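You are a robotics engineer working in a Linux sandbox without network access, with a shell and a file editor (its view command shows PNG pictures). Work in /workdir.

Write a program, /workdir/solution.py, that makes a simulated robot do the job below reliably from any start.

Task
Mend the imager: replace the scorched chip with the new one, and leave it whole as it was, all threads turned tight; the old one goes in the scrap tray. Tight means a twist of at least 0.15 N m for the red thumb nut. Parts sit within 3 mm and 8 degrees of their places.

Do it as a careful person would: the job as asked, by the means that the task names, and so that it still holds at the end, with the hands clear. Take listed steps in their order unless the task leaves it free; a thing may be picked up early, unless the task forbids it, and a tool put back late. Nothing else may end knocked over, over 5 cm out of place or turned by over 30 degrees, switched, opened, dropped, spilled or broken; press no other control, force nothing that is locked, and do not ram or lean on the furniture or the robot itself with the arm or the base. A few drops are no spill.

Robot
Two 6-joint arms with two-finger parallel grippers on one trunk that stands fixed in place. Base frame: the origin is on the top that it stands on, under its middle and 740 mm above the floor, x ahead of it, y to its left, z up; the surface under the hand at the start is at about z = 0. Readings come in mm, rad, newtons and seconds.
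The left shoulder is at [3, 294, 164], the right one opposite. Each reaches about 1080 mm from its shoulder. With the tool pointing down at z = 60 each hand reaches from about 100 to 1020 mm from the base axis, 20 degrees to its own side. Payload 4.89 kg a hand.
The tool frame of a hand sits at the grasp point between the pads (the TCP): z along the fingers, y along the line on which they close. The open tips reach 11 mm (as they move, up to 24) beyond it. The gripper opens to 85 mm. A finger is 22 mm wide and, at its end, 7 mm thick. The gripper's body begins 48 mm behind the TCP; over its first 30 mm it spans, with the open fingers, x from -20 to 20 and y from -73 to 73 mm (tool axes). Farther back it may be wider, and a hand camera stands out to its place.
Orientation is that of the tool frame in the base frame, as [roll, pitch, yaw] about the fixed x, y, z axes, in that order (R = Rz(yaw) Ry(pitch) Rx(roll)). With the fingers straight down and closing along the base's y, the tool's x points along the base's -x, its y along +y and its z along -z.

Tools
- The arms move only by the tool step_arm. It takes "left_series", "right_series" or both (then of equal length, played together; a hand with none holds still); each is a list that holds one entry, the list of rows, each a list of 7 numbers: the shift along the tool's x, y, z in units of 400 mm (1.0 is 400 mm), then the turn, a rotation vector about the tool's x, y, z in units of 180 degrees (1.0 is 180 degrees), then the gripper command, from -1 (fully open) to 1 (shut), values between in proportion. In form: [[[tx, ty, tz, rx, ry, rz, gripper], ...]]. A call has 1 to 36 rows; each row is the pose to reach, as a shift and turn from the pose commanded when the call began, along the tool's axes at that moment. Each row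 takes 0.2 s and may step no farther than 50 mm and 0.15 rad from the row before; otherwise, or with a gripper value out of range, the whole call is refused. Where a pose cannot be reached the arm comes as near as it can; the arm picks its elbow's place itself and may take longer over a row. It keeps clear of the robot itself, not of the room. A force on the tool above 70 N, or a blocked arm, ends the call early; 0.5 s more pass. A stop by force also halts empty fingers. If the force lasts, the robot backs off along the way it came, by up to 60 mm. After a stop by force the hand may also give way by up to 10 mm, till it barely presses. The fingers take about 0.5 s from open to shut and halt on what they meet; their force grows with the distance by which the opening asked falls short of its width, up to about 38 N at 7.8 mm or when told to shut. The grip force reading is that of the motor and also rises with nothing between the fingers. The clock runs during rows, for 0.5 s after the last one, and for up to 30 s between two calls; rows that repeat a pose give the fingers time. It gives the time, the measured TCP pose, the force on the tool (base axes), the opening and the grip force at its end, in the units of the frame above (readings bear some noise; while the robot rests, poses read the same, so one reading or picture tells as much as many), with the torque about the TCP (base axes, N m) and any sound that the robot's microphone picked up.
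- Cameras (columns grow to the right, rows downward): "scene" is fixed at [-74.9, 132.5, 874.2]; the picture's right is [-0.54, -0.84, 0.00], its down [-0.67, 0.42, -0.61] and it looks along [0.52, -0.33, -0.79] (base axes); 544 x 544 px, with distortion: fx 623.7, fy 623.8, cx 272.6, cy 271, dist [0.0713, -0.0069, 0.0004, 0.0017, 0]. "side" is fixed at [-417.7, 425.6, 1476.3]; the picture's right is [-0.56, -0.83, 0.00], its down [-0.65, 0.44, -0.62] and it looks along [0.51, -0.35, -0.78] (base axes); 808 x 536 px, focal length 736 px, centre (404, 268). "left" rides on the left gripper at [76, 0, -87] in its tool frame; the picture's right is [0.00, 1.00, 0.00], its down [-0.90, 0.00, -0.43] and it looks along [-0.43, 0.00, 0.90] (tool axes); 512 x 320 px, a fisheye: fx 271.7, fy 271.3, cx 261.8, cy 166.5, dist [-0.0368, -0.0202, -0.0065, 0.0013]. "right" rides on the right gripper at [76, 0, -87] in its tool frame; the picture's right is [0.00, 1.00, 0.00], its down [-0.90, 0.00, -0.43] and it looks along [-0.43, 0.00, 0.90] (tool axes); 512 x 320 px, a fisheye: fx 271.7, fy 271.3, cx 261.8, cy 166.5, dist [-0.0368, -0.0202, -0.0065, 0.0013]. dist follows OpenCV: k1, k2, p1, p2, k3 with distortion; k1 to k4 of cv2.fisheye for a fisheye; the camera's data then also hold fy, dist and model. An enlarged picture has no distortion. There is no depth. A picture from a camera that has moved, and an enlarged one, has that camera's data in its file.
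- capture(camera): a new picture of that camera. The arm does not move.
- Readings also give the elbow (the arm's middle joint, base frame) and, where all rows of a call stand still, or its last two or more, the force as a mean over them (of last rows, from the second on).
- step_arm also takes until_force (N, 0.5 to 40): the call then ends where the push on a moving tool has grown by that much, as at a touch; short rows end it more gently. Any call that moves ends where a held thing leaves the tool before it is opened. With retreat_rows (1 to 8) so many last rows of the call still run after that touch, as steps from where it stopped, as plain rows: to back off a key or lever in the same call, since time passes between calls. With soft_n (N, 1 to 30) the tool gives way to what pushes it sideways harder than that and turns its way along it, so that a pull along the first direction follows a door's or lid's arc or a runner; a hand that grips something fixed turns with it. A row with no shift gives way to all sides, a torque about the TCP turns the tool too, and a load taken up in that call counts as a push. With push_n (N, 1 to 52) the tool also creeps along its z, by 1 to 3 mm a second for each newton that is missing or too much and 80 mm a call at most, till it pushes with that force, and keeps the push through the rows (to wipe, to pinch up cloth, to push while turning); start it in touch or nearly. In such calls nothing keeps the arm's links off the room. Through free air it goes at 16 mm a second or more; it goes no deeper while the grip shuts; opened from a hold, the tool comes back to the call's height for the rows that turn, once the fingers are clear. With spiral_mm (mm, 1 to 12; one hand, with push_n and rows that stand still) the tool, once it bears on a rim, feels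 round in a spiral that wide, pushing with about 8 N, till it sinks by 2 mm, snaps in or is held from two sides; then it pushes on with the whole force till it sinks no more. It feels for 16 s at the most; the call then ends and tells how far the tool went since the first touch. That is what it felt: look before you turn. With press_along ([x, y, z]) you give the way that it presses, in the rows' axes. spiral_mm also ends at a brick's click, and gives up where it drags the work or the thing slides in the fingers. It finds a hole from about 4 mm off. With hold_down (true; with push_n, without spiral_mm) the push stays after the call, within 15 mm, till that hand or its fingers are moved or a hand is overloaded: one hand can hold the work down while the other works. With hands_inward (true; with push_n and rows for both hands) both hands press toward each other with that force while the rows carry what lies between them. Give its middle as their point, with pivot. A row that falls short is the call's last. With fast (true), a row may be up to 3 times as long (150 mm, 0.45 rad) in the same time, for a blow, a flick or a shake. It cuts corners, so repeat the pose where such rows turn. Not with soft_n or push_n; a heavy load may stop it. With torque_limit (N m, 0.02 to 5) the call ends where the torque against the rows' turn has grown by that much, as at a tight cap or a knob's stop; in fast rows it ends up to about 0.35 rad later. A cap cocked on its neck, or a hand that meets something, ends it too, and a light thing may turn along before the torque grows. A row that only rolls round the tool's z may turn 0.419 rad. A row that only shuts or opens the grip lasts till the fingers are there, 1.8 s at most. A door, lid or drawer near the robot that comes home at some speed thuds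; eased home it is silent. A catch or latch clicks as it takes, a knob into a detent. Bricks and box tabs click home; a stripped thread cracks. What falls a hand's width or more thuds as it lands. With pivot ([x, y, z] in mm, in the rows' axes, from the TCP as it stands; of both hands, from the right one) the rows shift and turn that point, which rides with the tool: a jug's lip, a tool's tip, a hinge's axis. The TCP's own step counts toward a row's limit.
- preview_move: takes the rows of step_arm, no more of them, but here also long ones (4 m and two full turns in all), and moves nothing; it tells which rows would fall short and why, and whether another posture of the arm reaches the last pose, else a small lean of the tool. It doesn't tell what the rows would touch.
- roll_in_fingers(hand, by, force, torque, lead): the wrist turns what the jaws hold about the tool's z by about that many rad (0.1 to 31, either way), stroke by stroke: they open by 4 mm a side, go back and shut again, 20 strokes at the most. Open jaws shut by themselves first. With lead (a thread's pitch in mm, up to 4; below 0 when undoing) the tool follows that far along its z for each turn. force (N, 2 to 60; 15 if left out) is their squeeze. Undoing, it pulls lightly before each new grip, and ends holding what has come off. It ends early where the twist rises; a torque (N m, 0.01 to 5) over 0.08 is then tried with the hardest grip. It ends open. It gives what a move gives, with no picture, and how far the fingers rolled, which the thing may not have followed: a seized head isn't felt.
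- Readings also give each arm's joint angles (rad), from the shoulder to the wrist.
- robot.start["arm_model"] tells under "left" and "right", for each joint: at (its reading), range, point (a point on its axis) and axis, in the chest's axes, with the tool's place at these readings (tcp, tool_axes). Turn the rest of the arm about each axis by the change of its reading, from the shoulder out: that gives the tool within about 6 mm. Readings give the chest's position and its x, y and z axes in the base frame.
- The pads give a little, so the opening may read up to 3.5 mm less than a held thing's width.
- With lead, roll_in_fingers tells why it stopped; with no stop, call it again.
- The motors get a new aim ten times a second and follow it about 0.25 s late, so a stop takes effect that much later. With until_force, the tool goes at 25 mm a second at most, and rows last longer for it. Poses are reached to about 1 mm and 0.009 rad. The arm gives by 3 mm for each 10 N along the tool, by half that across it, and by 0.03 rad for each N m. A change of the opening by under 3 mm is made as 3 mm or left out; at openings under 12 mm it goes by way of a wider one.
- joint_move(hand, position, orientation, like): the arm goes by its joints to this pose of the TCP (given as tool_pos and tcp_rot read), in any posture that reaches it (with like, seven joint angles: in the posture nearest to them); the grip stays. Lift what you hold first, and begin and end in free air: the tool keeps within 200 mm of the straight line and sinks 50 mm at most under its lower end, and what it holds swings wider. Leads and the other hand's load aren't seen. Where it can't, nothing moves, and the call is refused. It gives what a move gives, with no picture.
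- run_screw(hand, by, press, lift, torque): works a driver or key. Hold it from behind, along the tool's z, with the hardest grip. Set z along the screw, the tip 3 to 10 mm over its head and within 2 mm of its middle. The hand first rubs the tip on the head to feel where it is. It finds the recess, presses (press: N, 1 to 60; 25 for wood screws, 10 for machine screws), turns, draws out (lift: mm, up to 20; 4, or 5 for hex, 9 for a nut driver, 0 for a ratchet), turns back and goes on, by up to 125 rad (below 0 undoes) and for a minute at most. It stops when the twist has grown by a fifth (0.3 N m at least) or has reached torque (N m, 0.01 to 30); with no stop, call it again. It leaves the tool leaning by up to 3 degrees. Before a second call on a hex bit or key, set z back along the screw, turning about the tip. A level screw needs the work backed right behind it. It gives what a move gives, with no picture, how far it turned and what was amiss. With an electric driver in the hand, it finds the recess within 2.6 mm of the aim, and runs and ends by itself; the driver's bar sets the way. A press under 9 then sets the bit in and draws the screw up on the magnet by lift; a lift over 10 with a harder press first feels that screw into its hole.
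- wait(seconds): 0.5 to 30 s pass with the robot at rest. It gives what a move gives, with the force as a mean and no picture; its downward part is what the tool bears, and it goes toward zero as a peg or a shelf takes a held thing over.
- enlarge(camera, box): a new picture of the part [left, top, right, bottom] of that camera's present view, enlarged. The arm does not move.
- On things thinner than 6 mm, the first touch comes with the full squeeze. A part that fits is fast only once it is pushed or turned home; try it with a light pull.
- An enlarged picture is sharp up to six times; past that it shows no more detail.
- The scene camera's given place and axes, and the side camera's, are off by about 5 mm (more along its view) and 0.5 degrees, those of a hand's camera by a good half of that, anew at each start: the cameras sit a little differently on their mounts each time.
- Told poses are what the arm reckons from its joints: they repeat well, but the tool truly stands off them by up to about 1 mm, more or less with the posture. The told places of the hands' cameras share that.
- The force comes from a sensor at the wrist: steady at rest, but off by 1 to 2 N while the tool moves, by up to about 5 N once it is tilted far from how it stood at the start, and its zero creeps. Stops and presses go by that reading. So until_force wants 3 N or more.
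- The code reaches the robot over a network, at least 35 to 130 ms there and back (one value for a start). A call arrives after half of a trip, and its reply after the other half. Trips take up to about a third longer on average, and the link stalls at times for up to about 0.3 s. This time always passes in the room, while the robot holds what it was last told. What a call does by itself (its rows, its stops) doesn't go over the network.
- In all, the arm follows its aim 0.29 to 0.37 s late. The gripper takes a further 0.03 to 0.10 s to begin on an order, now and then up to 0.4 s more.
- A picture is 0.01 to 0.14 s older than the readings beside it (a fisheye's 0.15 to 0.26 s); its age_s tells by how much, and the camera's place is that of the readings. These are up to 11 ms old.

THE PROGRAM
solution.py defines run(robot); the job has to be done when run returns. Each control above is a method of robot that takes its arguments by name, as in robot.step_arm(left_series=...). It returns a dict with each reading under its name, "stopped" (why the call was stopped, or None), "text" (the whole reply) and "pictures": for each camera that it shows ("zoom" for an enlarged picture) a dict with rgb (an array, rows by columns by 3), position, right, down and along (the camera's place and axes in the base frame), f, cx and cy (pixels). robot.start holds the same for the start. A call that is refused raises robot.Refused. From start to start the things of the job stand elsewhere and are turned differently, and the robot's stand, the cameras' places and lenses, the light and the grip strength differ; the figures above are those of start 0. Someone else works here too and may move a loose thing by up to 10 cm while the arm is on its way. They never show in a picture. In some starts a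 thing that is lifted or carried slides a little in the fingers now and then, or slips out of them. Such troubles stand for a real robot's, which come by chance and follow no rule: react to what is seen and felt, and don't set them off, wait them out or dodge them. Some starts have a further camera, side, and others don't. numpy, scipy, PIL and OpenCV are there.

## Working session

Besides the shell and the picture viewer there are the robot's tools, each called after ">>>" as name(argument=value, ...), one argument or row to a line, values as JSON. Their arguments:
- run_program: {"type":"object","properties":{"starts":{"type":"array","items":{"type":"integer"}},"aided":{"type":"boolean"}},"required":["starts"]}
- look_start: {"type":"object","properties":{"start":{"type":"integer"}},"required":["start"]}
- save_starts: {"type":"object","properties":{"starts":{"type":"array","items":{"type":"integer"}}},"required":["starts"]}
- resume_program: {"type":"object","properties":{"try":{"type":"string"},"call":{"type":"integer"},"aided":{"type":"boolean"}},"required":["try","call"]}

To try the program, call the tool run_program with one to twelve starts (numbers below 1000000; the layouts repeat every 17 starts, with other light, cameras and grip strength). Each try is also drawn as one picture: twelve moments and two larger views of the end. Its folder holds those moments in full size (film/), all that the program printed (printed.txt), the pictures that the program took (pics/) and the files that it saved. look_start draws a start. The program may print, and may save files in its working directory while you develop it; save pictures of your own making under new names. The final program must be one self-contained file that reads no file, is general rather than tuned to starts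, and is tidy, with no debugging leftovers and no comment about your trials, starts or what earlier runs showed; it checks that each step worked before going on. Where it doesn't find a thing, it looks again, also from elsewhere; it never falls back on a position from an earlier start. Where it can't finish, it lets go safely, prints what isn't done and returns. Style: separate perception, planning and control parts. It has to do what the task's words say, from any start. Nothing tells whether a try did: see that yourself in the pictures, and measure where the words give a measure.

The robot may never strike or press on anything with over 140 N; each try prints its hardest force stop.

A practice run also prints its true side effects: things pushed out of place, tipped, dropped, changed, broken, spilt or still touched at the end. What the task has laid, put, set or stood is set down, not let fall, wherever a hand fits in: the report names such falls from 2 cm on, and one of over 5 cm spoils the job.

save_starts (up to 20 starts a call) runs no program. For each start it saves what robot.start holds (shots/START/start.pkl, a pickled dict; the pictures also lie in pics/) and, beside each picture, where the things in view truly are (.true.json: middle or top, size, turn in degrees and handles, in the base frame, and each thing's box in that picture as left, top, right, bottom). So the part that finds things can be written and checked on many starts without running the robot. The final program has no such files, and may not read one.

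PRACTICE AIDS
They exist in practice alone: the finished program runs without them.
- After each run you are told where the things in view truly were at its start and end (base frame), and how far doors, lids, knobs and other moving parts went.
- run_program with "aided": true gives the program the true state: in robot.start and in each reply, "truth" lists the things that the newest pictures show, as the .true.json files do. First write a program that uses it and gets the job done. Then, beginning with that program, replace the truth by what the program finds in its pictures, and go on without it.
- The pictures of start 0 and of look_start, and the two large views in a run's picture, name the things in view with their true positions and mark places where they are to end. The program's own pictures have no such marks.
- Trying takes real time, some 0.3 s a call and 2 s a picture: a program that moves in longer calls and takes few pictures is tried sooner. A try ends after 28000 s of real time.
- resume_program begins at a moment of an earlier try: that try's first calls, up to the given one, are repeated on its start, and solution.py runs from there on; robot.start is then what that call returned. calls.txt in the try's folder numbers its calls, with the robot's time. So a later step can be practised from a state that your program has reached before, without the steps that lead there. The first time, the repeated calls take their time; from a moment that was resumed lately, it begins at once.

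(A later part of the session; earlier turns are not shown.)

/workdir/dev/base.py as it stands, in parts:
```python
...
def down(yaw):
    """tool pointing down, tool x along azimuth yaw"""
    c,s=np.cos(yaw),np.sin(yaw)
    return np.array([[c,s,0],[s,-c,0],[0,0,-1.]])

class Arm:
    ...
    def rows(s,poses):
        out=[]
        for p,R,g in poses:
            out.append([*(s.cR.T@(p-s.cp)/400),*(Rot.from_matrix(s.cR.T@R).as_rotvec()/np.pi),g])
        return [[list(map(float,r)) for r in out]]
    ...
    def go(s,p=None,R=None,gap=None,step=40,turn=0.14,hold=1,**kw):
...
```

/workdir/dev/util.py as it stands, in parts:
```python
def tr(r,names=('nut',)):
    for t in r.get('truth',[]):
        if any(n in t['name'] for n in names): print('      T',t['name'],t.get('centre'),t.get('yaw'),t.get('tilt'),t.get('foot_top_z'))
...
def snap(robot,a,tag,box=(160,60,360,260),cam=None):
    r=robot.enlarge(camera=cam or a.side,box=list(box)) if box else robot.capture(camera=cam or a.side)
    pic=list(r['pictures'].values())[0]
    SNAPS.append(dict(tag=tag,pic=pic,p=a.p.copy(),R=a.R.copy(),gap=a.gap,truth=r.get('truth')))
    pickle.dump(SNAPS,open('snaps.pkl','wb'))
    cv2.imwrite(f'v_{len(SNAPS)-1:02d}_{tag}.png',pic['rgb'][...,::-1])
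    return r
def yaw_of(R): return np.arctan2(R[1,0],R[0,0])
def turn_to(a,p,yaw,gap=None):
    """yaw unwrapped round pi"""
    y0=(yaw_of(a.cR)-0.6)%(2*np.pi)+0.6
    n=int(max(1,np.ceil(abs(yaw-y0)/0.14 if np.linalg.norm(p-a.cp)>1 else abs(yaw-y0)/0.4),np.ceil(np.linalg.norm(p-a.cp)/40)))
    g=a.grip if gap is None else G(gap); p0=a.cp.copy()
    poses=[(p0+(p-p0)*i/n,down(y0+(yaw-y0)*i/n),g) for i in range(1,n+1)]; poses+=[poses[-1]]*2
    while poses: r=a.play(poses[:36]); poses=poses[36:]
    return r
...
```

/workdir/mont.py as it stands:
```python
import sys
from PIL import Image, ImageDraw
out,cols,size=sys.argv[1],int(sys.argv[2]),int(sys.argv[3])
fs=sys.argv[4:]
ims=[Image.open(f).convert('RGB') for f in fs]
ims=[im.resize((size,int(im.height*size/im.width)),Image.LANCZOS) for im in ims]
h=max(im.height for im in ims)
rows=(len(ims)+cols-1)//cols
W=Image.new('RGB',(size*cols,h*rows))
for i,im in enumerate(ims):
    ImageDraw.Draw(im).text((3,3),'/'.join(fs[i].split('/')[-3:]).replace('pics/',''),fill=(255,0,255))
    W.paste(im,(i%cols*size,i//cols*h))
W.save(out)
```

>>> resume_program(
  try="005_start0",
  call=117,
  aided=true,
)

```text
start 0: the program ran to its end; ended at 363 s after 85 calls; force stops 0; side effects: none; picture: runs/006_start0/film.png
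truly, at the start (base frame, mm): new chip middle [271.0, -152.0, 9.0], turned 52.0 degrees; chip driver board middle [342.0, -100.0, 76.0], turned -90.0 degrees; backing plate middle [342.0, -100.0, 76.0], turned -90.0 degrees; finned chip cooler middle [342.0, -100.0, 90.0], turned -90.0 degrees; red thumb nut middle [342.0, -63.0, 101.0], turned -90.0 degrees; red thumb nut middle [342.0, -137.0, 101.0], turned -90.0 degrees; scrap tray top [400.0, -335.0, 4.0], turned -90.0 degrees; imager leaflet middle [643.0, -51.0, 133.0], turned -82.0 degrees; scrap tray middle [400.0, -335.0, 13.0], turned -90.0 degrees; chip carrier middle [275.0, -315.0, 6.0], turned -90.0 degrees
truly, at the end (base frame, mm): new chip middle [271.0, -152.0, 9.0], turned 52.0 degrees; contact frame middle [240.0, 50.0, 4.0], turned -90.0 degrees; chip driver board middle [329.0, 50.0, 7.0], turned -90.0 degrees; backing plate middle [500.0, -144.0, 4.0], turned -91.0 degrees; finned chip cooler middle [449.0, -141.0, 10.0], turned -90.0 degrees; red thumb nut middle [450.0, 71.0, 10.0], turned 59.0 degrees; red thumb nut middle [450.0, -60.0, 16.0], turned 96.0 degrees; scorched chip middle [401.0, -335.0, 9.0], turned -90.0 degrees; scrap tray top [400.0, -335.0, 4.0], turned -90.0 degrees; chip carrier middle [275.0, -315.0, 6.0], turned -90.0 degrees; imager leaflet middle [643.0, -51.0, 133.0], turned -82.0 degrees; scrap tray middle [400.0, -335.0, 13.0], turned -90.0 degrees
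28.0]
== down t 288.3 p [329.1, 50.0, 22.6] r [-3.141, -0.002, -1.566] F [-0.1, -0.8, 0.0] T [0.11, -0.01, 0.0] gap 55.1 38.2 q7 -0.777 | stopped in row 5 (right hand): the force on the tool changed by as much as was asked; the commanded pose now l 
      T chip driver board [329.0, 50.0, 7.0] -90.0 0 [0.0, 13.0]
== at frame t 305.4 p [342.5, -100.6, 86.4] r [3.133, 0.0, -1.574] F [0.3, -0.7, -0.3] T [0.1, 0.04, 0.01] gap 52.1 0.0 q7 -1.044 |  
== grip frame t 307.1 p [342.6, -100.6, 86.6] r [3.134, 0.0, -1.574] F [0.34, -0.86, -0.15] T [0.12, 0.04, 0.0] gap 36.1 37.5 q7 -1.044 |  
== lift t 311.9 p [342.3, -100.6, 131.5] r [3.134, 0.0, -1.574] F [0.42, -0.87, -1.08] T [0.16, 0.07, -0.02] gap 36.1 37.4 q7 -1.044 |  
      T contact frame [342.0, -100.0, 111.0] -90.0 0 [107.0, 115.0]
== down t 318.8 p [240.5, 49.7, 24.5] r [3.134, 0.001, -1.574] F [0.6, -0.8, 0.3] T [0.15, 0.05, 0.0] gap 36.1 36.9 q7 -0.637 | stopped in row 6 (right hand): the force on the tool changed by as much as was asked; the commanded pose now l 
      T contact frame [240.0, 50.0, 4.0] -90.0 0 [0.0, 8.0]
== at scorched t 335.7 p [341.9, -99.5, 79.8] r [-3.138, 0.002, -1.569] F [-0.1, -1.0, -0.3] T [0.14, -0.01, 0.0] gap 48.3 0.0 q7 -1.044 |  
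== grip scorched t 337.5 p [341.9, -99.4, 79.9] r [-3.138, 0.002, -1.567] F [-0.12, -0.79, -0.13] T [0.09, -0.03, 0.0] gap 31.9 37.8 q7 -1.044 |  
== lift t 342.5 p [341.4, -99.6, 124.5] r [-3.138, 0.002, -1.567] F [-0.01, -0.87, -1.2] T [0.14, 0.0, -0.03] gap 31.9 37.7 q7 -1.044 |  
      T scorched chip [342.0, -100.0, 102.0] -90.0 0 [97.0, 107.0]
== down t 349.6 p [400.1, -334.3, 31.6] r [-3.14, -0.002, -1.569] F [0.4, -0.7, 0.2] T [0.1, 0.02, 0.0] gap 31.9 38.0 q7 -1.717 | stopped in row 5 (right hand): the force on the tool changed by as much as was asked; the commanded pose now l 
      T scorched chip [401.0, -335.0, 9.0] -90.0 0 [4.0, 14.0]
      T new chip [271.0, -152.0, 9.0] 52.0 10 [0.0, 19.0]
      T chip driver board [329.0, 50.0, 7.0] -90.0 0 [0.0, 13.0]
      T backing plate [500.0, -144.0, 4.0] -91.0 0 [0.0, 8.0]
      T finned chip cooler [449.0, -141.0, 10.0] -90.0 0 [0.0, 20.0]
      T red thumb nut [450.0, 71.0, 10.0] 59.0 80 [-8.0, 27.0]
      T red thumb nut [450.0, -60.0, 16.0] 96.0 0 [0.0, 32.0]
      T scrap tray None -90.0 None None
      T chip carrier [275.0, -315.0, 6.0] -90.0 0 [0.0, 11.0]
      T imager leaflet [643.0, -51.0, 133.0] -82.0 0 [0.0, 265.0]
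      T scrap tray [400.0, -335.0, 13.0] -90.0 0 [0.0, 25.0]
```

```bash
cd /workdir; P=runs/006_start0; cat $P/printed.txt | cut -c1-220;  python3 mont.py /tmp/a.png 4 440 $P/v_00* $P/v_02* $P/v_05* $P/v_07* $P/v_08* $P/v_10* $P/v_12* $P/v_13* $P/v_15* $P/v_16* $P/v_17* $P/v_18*; tail -3 $P/calls.txt
```

```text
== at plate t 244.8 p [342.2, -57.0, 98.8] r [-3.14, 0.002, -1.567] F [0.4, -0.7, 0.1] T [0.09, 0.05, 0.01] gap 40.3 0.1 q7 -0.96 |  
== grip plate t 246.6 p [342.2, -57.0, 98.6] r [-3.14, 0.002, -1.567] F [0.61, -0.82, 0.17] T [0.14, 0.06, 0.02] gap 28.1 38.1 q7 -0.96 |  
== lift t 251.4 p [342.0, -57.2, 144.0] r [-3.14, 0.002, -1.567] F [0.17, -0.94, -1.21] T [0.16, 0.02, -0.01] gap 28.1 37.7 q7 -0.96 |  
      T backing plate [341.0, -100.0, 122.0] -90.0 0 [117.0, 126.0]
== down t 258.5 p [500.4, -100.7, 26.6] r [-3.136, 0.0, -1.576] F [0.5, -1.0, 0.3] T [0.14, 0.02, 0.0] gap 28.1 37.6 q7 -1.187 | stopped in row 6 (right hand): the force on the tool changed by as much as was asked; the c
      T backing plate [500.0, -144.0, 4.0] -91.0 0 [0.0, 8.0]
== at board t 275.4 p [341.8, -100.3, 92.1] r [3.14, -0.002, -1.566] F [0.0, -0.9, 0.2] T [0.12, 0.0, -0.01] gap 72.6 0.1 q7 -1.047 |  
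== grip board t 277.1 p [341.8, -100.3, 92.5] r [3.14, -0.002, -1.566] F [0.09, -0.86, 0.34] T [0.12, 0.04, 0.0] gap 55.1 37.2 q7 -1.047 |  
== lift t 281.9 p [342.1, -99.7, 137.3] r [3.14, -0.002, -1.566] F [-0.02, -0.85, -0.96] T [0.12, -0.01, -0.01] gap 55.1 37.8 q7 -1.047 |  
      T chip driver board [342.0, -100.0, 122.0] -90.0 0 [115.0, 128.0]
== down t 288.3 p [329.1, 50.0, 22.6] r [-3.141, -0.002, -1.566] F [-0.1, -0.8, 0.0] T [0.11, -0.01, 0.0] gap 55.1 38.2 q7 -0.777 | stopped in row 5 (right hand): the force on the tool changed by as much as was asked; th
      T chip driver board [329.0, 50.0, 7.0] -90.0 0 [0.0, 13.0]
== at frame t 305.4 p [342.5, -100.6, 86.4] r [3.133, 0.0, -1.574] F [0.3, -0.7, -0.3] T [0.1, 0.04, 0.01] gap 52.1 0.0 q7 -1.044 |  
== grip frame t 307.1 p [342.6, -100.6, 86.6] r [3.134, 0.0, -1.574] F [0.34, -0.86, -0.15] T [0.12, 0.04, 0.0] gap 36.1 37.5 q7 -1.044 |  
== lift t 311.9 p [342.3, -100.6, 131.5] r [3.134, 0.0, -1.574] F [0.42, -0.87, -1.08] T [0.16, 0.07, -0.02] gap 36.1 37.4 q7 -1.044 |  
      T contact frame [342.0, -100.0, 111.0] -90.0 0 [107.0, 115.0]
== down t 318.8 p [240.5, 49.7, 24.5] r [3.134, 0.001, -1.574] F [0.6, -0.8, 0.3] T [0.15, 0.05, 0.0] gap 36.1 36.9 q7 -0.637 | stopped in row 6 (right hand): the force on the tool changed by as much as was asked; the co
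      T contact frame [240.0, 50.0, 4.0] -90.0 0 [0.0, 8.0]
== at scorched t 335.7 p [341.9, -99.5, 79.8] r [-3.138, 0.002, -1.569] F [-0.1, -1.0, -0.3] T [0.14, -0.01, 0.0] gap 48.3 0.0 q7 -1.044 |  
== grip scorched t 337.5 p [341.9, -99.4, 79.9] r [-3.138, 0.002, -1.567] F [-0.12, -0.79, -0.13] T [0.09, -0.03, 0.0] gap 31.9 37.8 q7 -1.044 |  
== lift t 342.5 p [341.4, -99.6, 124.5] r [-3.138, 0.002, -1.567] F [-0.01, -0.87, -1.2] T [0.14, 0.0, -0.03] gap 31.9 37.7 q7 -1.044 |  
      T scorched chip [342.0, -100.0, 102.0] -90.0 0 [97.0, 107.0]
== down t 349.6 p [400.1, -334.3, 31.6] r [-3.14, -0.002, -1.569] F [0.4, -0.7, 0.2] T [0.1, 0.02, 0.0] gap 31.9 38.0 q7 -1.717 | stopped in row 5 (right hand): the force on the tool changed by as much as was asked; the 
      T scorched chip [401.0, -335.0, 9.0] -90.0 0 [4.0, 14.0]
      T new chip [271.0, -152.0, 9.0] 52.0 10 [0.0, 19.0]
      T chip driver board [329.0, 50.0, 7.0] -90.0 0 [0.0, 13.0]
      T backing plate [500.0, -144.0, 4.0] -91.0 0 [0.0, 8.0]
      T finned chip cooler [449.0, -141.0, 10.0] -90.0 0 [0.0, 20.0]
      T red thumb nut [450.0, 71.0, 10.0] 59.0 80 [-8.0, 27.0]
      T red thumb nut [450.0, -60.0, 16.0] 96.0 0 [0.0, 32.0]
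      T scrap tray None -90.0 None None
      T chip carrier [275.0, -315.0, 6.0] -90.0 0 [0.0, 11.0]
      T imager leaflet [643.0, -51.0, 133.0] -82.0 0 [0.0, 265.0]
      T scrap tray [400.0, -335.0, 13.0] -90.0 0 [0.0, 25.0]
200 362.4 s step_arm
201 362.4 s enlarge
202 362.6 s enlarge
```

View /tmp/a.png

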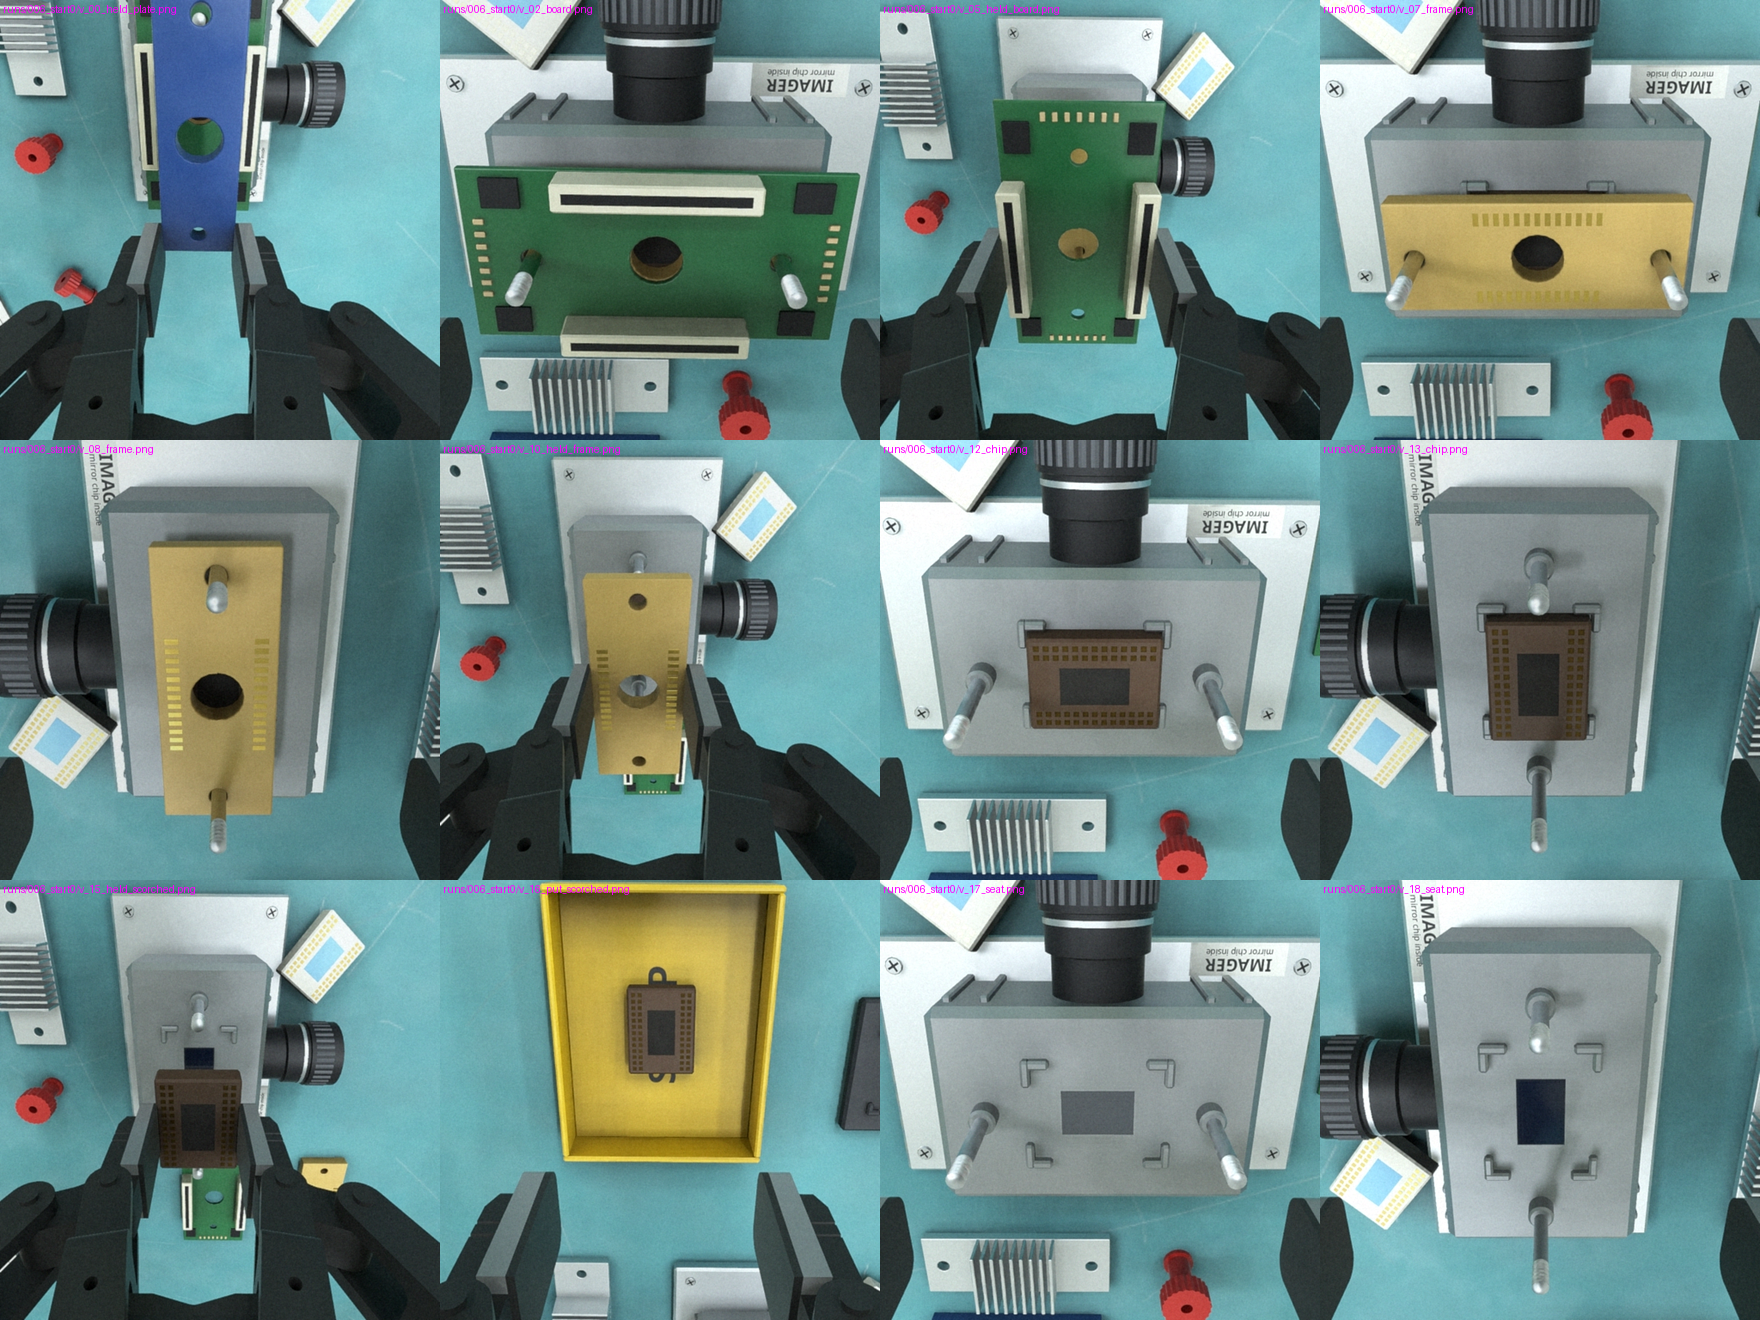

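```bash
cd /workdir; cat > dev/e6.py <<'E'
def tool(yaw,tilt=0.):
    return down(yaw)@Rot.from_rotvec([0,tilt,0]).as_matrix()
def run(robot):
    a=Arm(robot,'right')
    T={}
    for t in robot.start['truth']: T[t['name']]=t
    c=np.array(T['chip driver board']['centre']); yaw=np.radians(T['chip driver board']['yaw'])%(2*np.pi)
    a.go([*a.p[:2],max(a.p[2],340)]); a.go([c[0]+60,c[1]-120,340]); r=snap(robot,a,'wide',None); tr(r,('new','scrap','carrier'))
    snap(robot,a,'widez',(100,0,420,320))
    turn_to(a,np.array([c[0],c[1],170.]),yaw); snap(robot,a,'imager')
    turn_to(a,np.array([c[0],c[1],170.]),yaw-np.pi/2); snap(robot,a,'imager')
    turn_to(a,np.array([c[0]+60,c[1]-160,200.]),2*np.pi); r=snap(robot,a,'wide',None); tr(r,('new','scrap','carrier'))
    snap(robot,a,'widez',(100,0,420,320))
    if abs(c[1]+182)<1:
      for P in ([109,-293],[214,-385]):
        rad=np.arctan2(P[1]+420,P[0]-60)
        for tilt in (0,0.35,0.6):
          for d in (0,np.pi):
            R=tool(rad+d,-tilt if d==0 else tilt)
            r=robot.preview_move(right_series=a.rows([(np.array([*P,25.])-R[:,2]*120,R,0.),(np.array([*P,25.]),R,0.)]))
            print(P,tilt,d,R[:,2].round(2),r['text'],[k for k in r])
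E
cat dev/base.py dev/util.py dev/e6.py > solution.py
```

```text
(no output)
```

>>> run_program(
  starts=[12,10,14,2],
  aided=true,
)

```text
start 12: the program ran to its end; ended at 16 s after 23 calls; force stops 0; side effects: none; picture: runs/007_start12/film.png
truly, at the start (base frame, mm): new chip middle [234.0, -338.0, 5.0], turned -101.0 degrees; chip driver board middle [242.0, -182.0, 76.0], turned -45.0 degrees; backing plate middle [242.0, -182.0, 76.0], turned -45.0 degrees; finned chip cooler middle [242.0, -182.0, 90.0], turned -45.0 degrees; red thumb nut middle [216.0, -156.0, 101.0], turned -45.0 degrees; red thumb nut middle [268.0, -209.0, 101.0], turned -45.0 degrees; scrap tray top [449.0, -308.0, 4.0], turned -45.0 degrees; chip carrier middle [346.0, -382.0, 6.0], turned -45.0 degrees; imager leaflet middle [305.0, 86.0, 133.0], turned -46.0 degrees; scrap tray middle [449.0, -308.0, 13.0], turned -45.0 degrees
truly, at the end (base frame, mm): new chip middle [234.0, -338.0, 5.0], turned -101.0 degrees; chip driver board middle [242.0, -182.0, 76.0], turned -45.0 degrees; backing plate middle [242.0, -182.0, 76.0], turned -45.0 degrees; finned chip cooler middle [242.0, -182.0, 90.0], turned -45.0 degrees; red thumb nut middle [216.0, -156.0, 101.0], turned -45.0 degrees; red thumb nut middle [268.0, -209.0, 101.0], turned -45.0 degrees; scrap tray top [449.0, -308.0, 4.0], turned -45.0 degrees; chip carrier middle [346.0, -382.0, 6.0], turned -45.0 degrees; scrap tray middle [449.0, -308.0, 13.0], turned -45.0 degrees; imager leaflet middle [305.0, 86.0, 133.0], turned -46.0 degrees
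rt by 202.0 mm and 1.204 rad; another posture of the arm reaches the last pose) ['stopped', 'text', 'right hand would fall short', 'truth', 'pictures']
[109, -293] 0.35 3.141592653589793 [-0.12 -0.32 -0.94] every row is in reach ['stopped', 'text', 'every row is in reach', 'truth', 'pictures']
[109, -293] 0.6 0 [-0.2  -0.53 -0.83] right hand would fall short: row 1, 2 (row 1: joint 6 at its end (1 is at the shoulder); short by 191.0 mm and 1.187 rad; another posture of the arm reaches the last pose) ['stopped', 'text', 'right hand would fall short', 'truth', 'pictures']
[109, -293] 0.6 3.141592653589793 [-0.2  -0.53 -0.83] every row is in reach ['stopped', 'text', 'every row is in reach', 'truth', 'pictures']
[214, -385] 0 0 [ 0.  0. -1.] right hand would fall short: row 1, 2 (row 1: joint 6 at its end (1 is at the shoulder); short by 110.0 mm and 0.227 rad; no clear posture reaches the last pose from here; it does with the tool turned by [-0.262, 0.0, 0.0] rad about the base axes) ['stopped', 'text', 'right hand would fall short', 'truth', 'pictures']
[214, -385] 0 3.141592653589793 [ 0.  0. -1.] right hand would fall short: row 1, 2 (row 1: the arm would meet the robot's body; short by 51.0 mm and 1.344 rad; no clear posture reaches the last pose from here; it does with the tool turned by [-0.367, 0.384, 0.0] rad about the base axes) ['stopped', 'text', 'right hand would fall short', 'truth', 'pictures']
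[214, -385] 0.35 0 [-0.33 -0.08 -0.94] right hand would fall short: row 1, 2 (row 1: joint 6 at its end (1 is at the shoulder); short by 83.0 mm and 0.401 rad; another posture of the arm reaches the last pose) ['stopped', 'text', 'right hand would fall short', 'truth', 'pictures']
[214, -385] 0.35 3.141592653589793 [-0.33 -0.08 -0.94] right hand would fall short: row 2 (row 2: the arm would meet the robot's body; short by 60.0 mm and 0.0 rad; no clear posture reaches the last pose from here; it does with the tool turned by [-0.244, 0.0, 0.087] rad about the base axes) ['stopped', 'text', 'right hand would fall short', 'truth', 'pictures']
[214, -385] 0.6 0 [-0.55 -0.13 -0.83] right hand would fall short: row 1, 2 (row 1: joint 6 at its end (1 is at the shoulder); short by 81.0 mm and 0.611 rad; another posture of the arm reaches the last pose) ['stopped', 'text', 'right hand would fall short', 'truth', 'pictures']
[214, -385] 0.6 3.141592653589793 [-0.55 -0.13 -0.83] every row is in reach ['stopped', 'text', 'every row is in reach', 'truth', 'pictures']

start 10: the program ran to its end; ended at 15 s after 11 calls; force stops 0; side effects: none; picture: runs/007_start10/film.png
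truly, at the start (base frame, mm): new chip middle [114.0, -267.0, 5.0], turned 64.0 degrees; chip driver board middle [171.0, -112.0, 76.0], turned -45.0 degrees; backing plate middle [171.0, -112.0, 76.0], turned -45.0 degrees; finned chip cooler middle [171.0, -112.0, 90.0], turned -45.0 degrees; red thumb nut middle [145.0, -86.0, 101.0], turned -45.0 degrees; red thumb nut middle [197.0, -138.0, 101.0], turned -45.0 degrees; scrap tray top [378.0, -237.0, 4.0], turned -45.0 degrees; imager leaflet middle [422.0, 23.0, 133.0], turned -35.0 degrees; scrap tray middle [378.0, -237.0, 13.0], turned -45.0 degrees; chip carrier middle [276.0, -311.0, 6.0], turned -45.0 degrees
truly, at the end (base frame, mm): new chip middle [114.0, -267.0, 5.0], turned 64.0 degrees; chip driver board middle [171.0, -112.0, 76.0], turned -45.0 degrees; backing plate middle [171.0, -112.0, 76.0], turned -45.0 degrees; finned chip cooler middle [171.0, -112.0, 90.0], turned -45.0 degrees; red thumb nut middle [145.0, -86.0, 101.0], turned -45.0 degrees; red thumb nut middle [197.0, -138.0, 101.0], turned -45.0 degrees; scrap tray top [378.0, -237.0, 4.0], turned -45.0 degrees; chip carrier middle [276.0, -311.0, 6.0], turned -45.0 degrees; imager leaflet middle [422.0, 23.0, 133.0], turned -35.0 degrees; scrap tray middle [378.0, -237.0, 13.0], turned -45.0 degrees
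      T new chip [114.0, -267.0, 5.0] 64.0 0 [0.0, 10.0]
      T scrap tray None -45.0 None None
      T chip carrier [276.0, -311.0, 6.0] -45.0 0 [0.0, 11.0]
      T scrap tray [378.0, -237.0, 13.0] -45.0 0 [0.0, 25.0]
      T new chip [114.0, -267.0, 5.0] 64.0 0 [0.0, 10.0]
      T scrap tray None -45.0 None None
      T chip carrier [276.0, -311.0, 6.0] -45.0 0 [0.0, 11.0]
      T scrap tray [378.0, -237.0, 13.0] -45.0 0 [0.0, 25.0]

start 14: the program ran to its end; ended at 16 s after 11 calls; force stops 0; side effects: none; picture: runs/007_start14/film.png
truly, at the start (base frame, mm): new chip middle [231.0, -198.0, 10.0], turned 98.0 degrees; chip driver board middle [171.0, -112.0, 76.0], turned -45.0 degrees; backing plate middle [171.0, -112.0, 76.0], turned -45.0 degrees; finned chip cooler middle [171.0, -112.0, 90.0], turned -45.0 degrees; red thumb nut middle [145.0, -86.0, 101.0], turned -45.0 degrees; red thumb nut middle [197.0, -138.0, 101.0], turned -45.0 degrees; scorched chip middle [171.0, -112.0, 57.0], turned -45.0 degrees; scrap tray top [124.0, -258.0, 4.0], turned -40.0 degrees; imager leaflet middle [391.0, 53.0, 133.0], turned -39.0 degrees; chip carrier middle [276.0, -311.0, 6.0], turned -45.0 degrees
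truly, at the end (base frame, mm): new chip middle [231.0, -198.0, 10.0], turned 98.0 degrees; chip driver board middle [171.0, -112.0, 76.0], turned -45.0 degrees; backing plate middle [171.0, -112.0, 76.0], turned -45.0 degrees; finned chip cooler middle [171.0, -112.0, 90.0], turned -45.0 degrees; red thumb nut middle [145.0, -86.0, 101.0], turned -45.0 degrees; red thumb nut middle [197.0, -138.0, 101.0], turned -45.0 degrees; scrap tray top [124.0, -258.0, 4.0], turned -40.0 degrees; chip carrier middle [276.0, -311.0, 6.0], turned -45.0 degrees; scrap tray middle [124.0, -258.0, 13.0], turned -40.0 degrees; imager leaflet middle [391.0, 53.0, 133.0], turned -39.0 degrees
      T new chip [231.0, -198.0, 10.0] 98.0 11 [0.0, 19.0]
      T scrap tray None -40.0 None None
      T chip carrier [276.0, -311.0, 6.0] -45.0 0 [0.0, 11.0]
      T scrap tray [124.0, -258.0, 13.0] -40.0 0 [0.0, 25.0]
      T new chip [231.0, -198.0, 10.0] 98.0 11 [0.0, 19.0]
      T scrap tray None -40.0 None None
      T chip carrier [276.0, -311.0, 6.0] -45.0 0 [0.0, 11.0]
      T scrap tray [124.0, -258.0, 13.0] -40.0 0 [0.0, 25.0]

start 2: the program ran to its end; ended at 15 s after 11 calls; force stops 0; side effects: none; picture: runs/007_start2/film.png
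truly, at the start (base frame, mm): new chip middle [132.0, -237.0, 5.0], turned 117.0 degrees; chip driver board middle [242.0, -112.0, 76.0], turned -45.0 degrees; backing plate middle [242.0, -112.0, 76.0], turned -45.0 degrees; finned chip cooler middle [242.0, -112.0, 90.0], turned -45.0 degrees; red thumb nut middle [216.0, -86.0, 101.0], turned -45.0 degrees; red thumb nut middle [268.0, -138.0, 101.0], turned -45.0 degrees; scorched chip middle [242.0, -112.0, 57.0], turned -45.0 degrees; scrap tray top [449.0, -237.0, 4.0], turned -45.0 degrees; imager leaflet middle [306.0, 77.0, 133.0], turned -41.0 degrees; chip carrier middle [346.0, -311.0, 6.0], turned -45.0 degrees
truly, at the end (base frame, mm): new chip middle [132.0, -237.0, 5.0], turned 117.0 degrees; chip driver board middle [242.0, -112.0, 76.0], turned -45.0 degrees; backing plate middle [242.0, -112.0, 76.0], turned -45.0 degrees; finned chip cooler middle [242.0, -112.0, 90.0], turned -45.0 degrees; red thumb nut middle [216.0, -86.0, 101.0], turned -45.0 degrees; red thumb nut middle [268.0, -138.0, 101.0], turned -45.0 degrees; scorched chip middle [242.0, -112.0, 57.0], turned -45.0 degrees; scrap tray top [449.0, -237.0, 4.0], turned -45.0 degrees; chip carrier middle [346.0, -311.0, 6.0], turned -45.0 degrees; scrap tray middle [449.0, -237.0, 13.0], turned -45.0 degrees; imager leaflet middle [306.0, 77.0, 133.0], turned -41.0 degrees
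      T new chip [132.0, -237.0, 5.0] 117.0 0 [0.0, 10.0]
      T scrap tray None -45.0 None None
      T chip carrier [346.0, -311.0, 6.0] -45.0 0 [0.0, 11.0]
      T scrap tray [449.0, -237.0, 13.0] -45.0 0 [0.0, 25.0]
      T new chip [132.0, -237.0, 5.0] 117.0 0 [0.0, 10.0]
      T scrap tray None -45.0 None None
      T chip carrier [346.0, -311.0, 6.0] -45.0 0 [0.0, 11.0]
      T scrap tray [449.0, -237.0, 13.0] -45.0 0 [0.0, 25.0]
```

```bash
cd /workdir; grep '^\[' runs/007_start12/printed.txt | cut -c1-330 | head -5; python3 mont.py /tmp/a.png 4 440 runs/007_start{12,10,14}/v_0{1,2,3,5}*
```

```text
[109, -293] 0 0 [ 0.  0. -1.] right hand would fall short: row 1, 2 (row 1: joint 6 at its end (1 is at the shoulder); short by 203.0 mm and 1.187 rad; another posture of the arm reaches the last pose) ['stopped', 'text', 'right hand would fall short', 'truth', 'pictures']
[109, -293] 0 3.141592653589793 [ 0.  0. -1.] right hand would fall short: row 1, 2 (row 1: the arm would meet the robot's body; short by 93.0 mm and 0.873 rad; no clear posture reaches the last pose from here; it does with the tool turned by [-0.262, -0.035, 0.0] rad about the base axes) ['stopped', 'text', 'right hand would fa
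[109, -293] 0.35 0 [-0.12 -0.32 -0.94] right hand would fall short: row 1, 2 (row 1: joint 6 at its end (1 is at the shoulder); short by 202.0 mm and 1.204 rad; another posture of the arm reaches the last pose) ['stopped', 'text', 'right hand would fall short', 'truth', 'pictures']
[109, -293] 0.35 3.141592653589793 [-0.12 -0.32 -0.94] every row is in reach ['stopped', 'text', 'every row is in reach', 'truth', 'pictures']
[109, -293] 0.6 0 [-0.2  -0.53 -0.83] right hand would fall short: row 1, 2 (row 1: joint 6 at its end (1 is at the shoulder); short by 191.0 mm and 1.187 rad; another posture of the arm reaches the last pose) ['stopped', 'text', 'right hand would fall short', 'truth', 'pictures']
```

View /tmp/a.png

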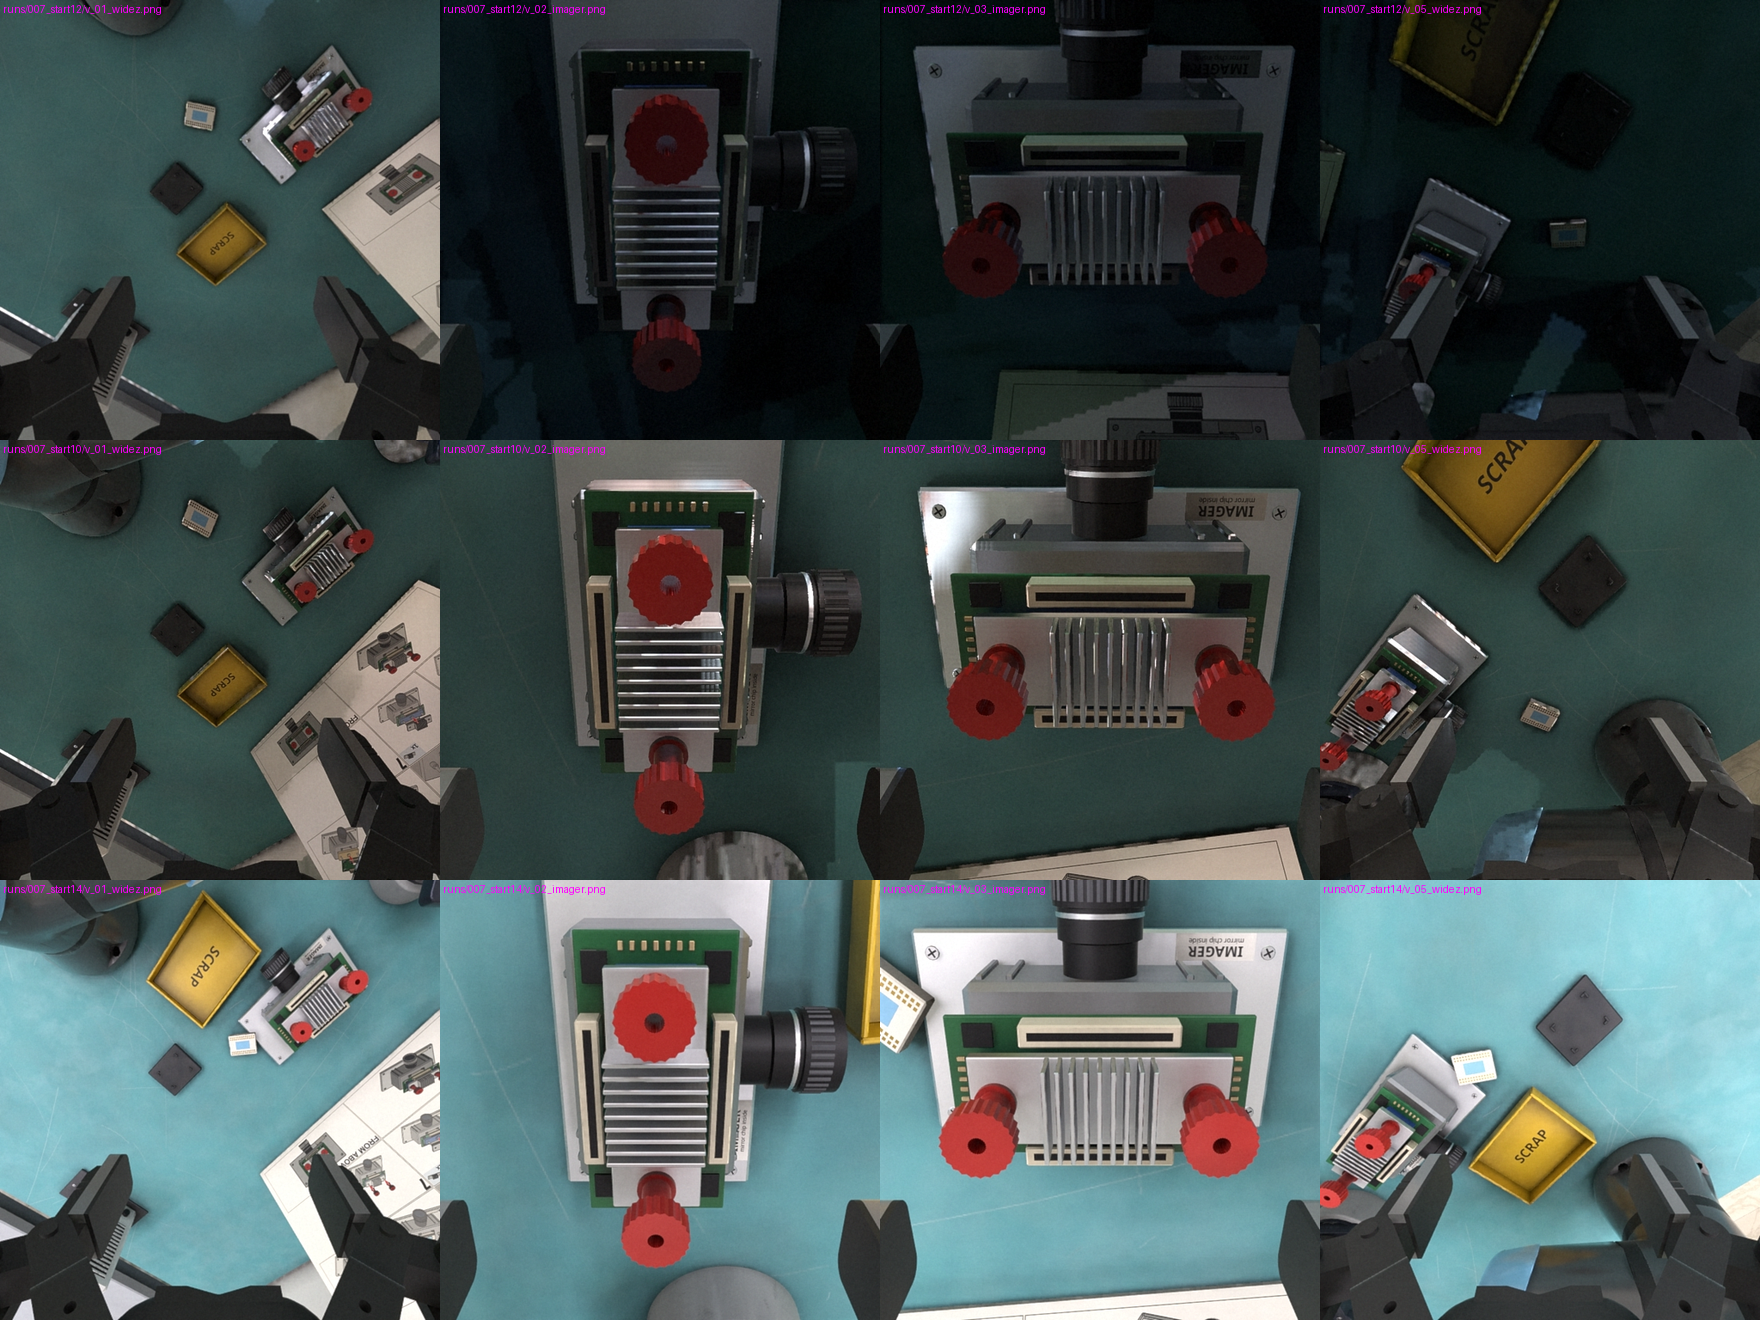

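```bash
cd /workdir; cat > dev/e7.py <<'E'
def run(robot):
    a=Arm(robot,'right')
    def chip(r=None):
        r=r or robot.capture(camera='right')
        for t in r['truth']:
            if t['name']=='new chip': return t
    def show(tag,t): print(tag,a.last['clock'],'hand',a.p,round(np.degrees(yaw_of(a.R))),'gap',a.gap,'chip',t and (t['centre'],t['yaw'],t['tilt']),(a.last['stopped'] or '')[:200],[l for l in a.last['text'].split('\n') if 'sound' in l or 'hear' in l])
    a.go([*a.p[:2],340]); a.go([380,-400,300]); t=chip(); show('first',t)
    spots=[(350,-480),(430,-400)]
    for i in range(5):
        t=chip()
        if t is None: a.go([380,-400,300]); t=chip()
        for k in range(3):
            c=np.array(t['centre']); y=np.radians(t['yaw'])%np.pi+np.pi*0.6+0.0; y=(np.radians(t['yaw'])-0.6*np.pi)%np.pi+0.6*np.pi
            turn_to(a,np.array([c[0],c[1],110.]),y,60); t2=chip(); 
            if t2 and t2['centre']==t['centre']: break
            show('moved',t2); 
            if t2 is None: a.go([380,-400,300]); t2=chip()
            t=t2
        a.go([c[0],c[1],26]); a.go(gap=0,hold=3)
        r=a.go([c[0],c[1],130],step=15); show('lift',chip())
        if a.gap>20:
            r=a.go([*spots[i%2],130],step=15); show('carry',chip())
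        if a.gap>20:
            r=a.go([*spots[i%2],34],step=15); r=a.go([*spots[i%2],20],step=2,until_force=4);
        a.go(gap=60,hold=2); a.go([*a.cp[:2],130])
E
cat dev/base.py dev/util.py dev/e7.py > solution.py
```

```text
(no output)
```

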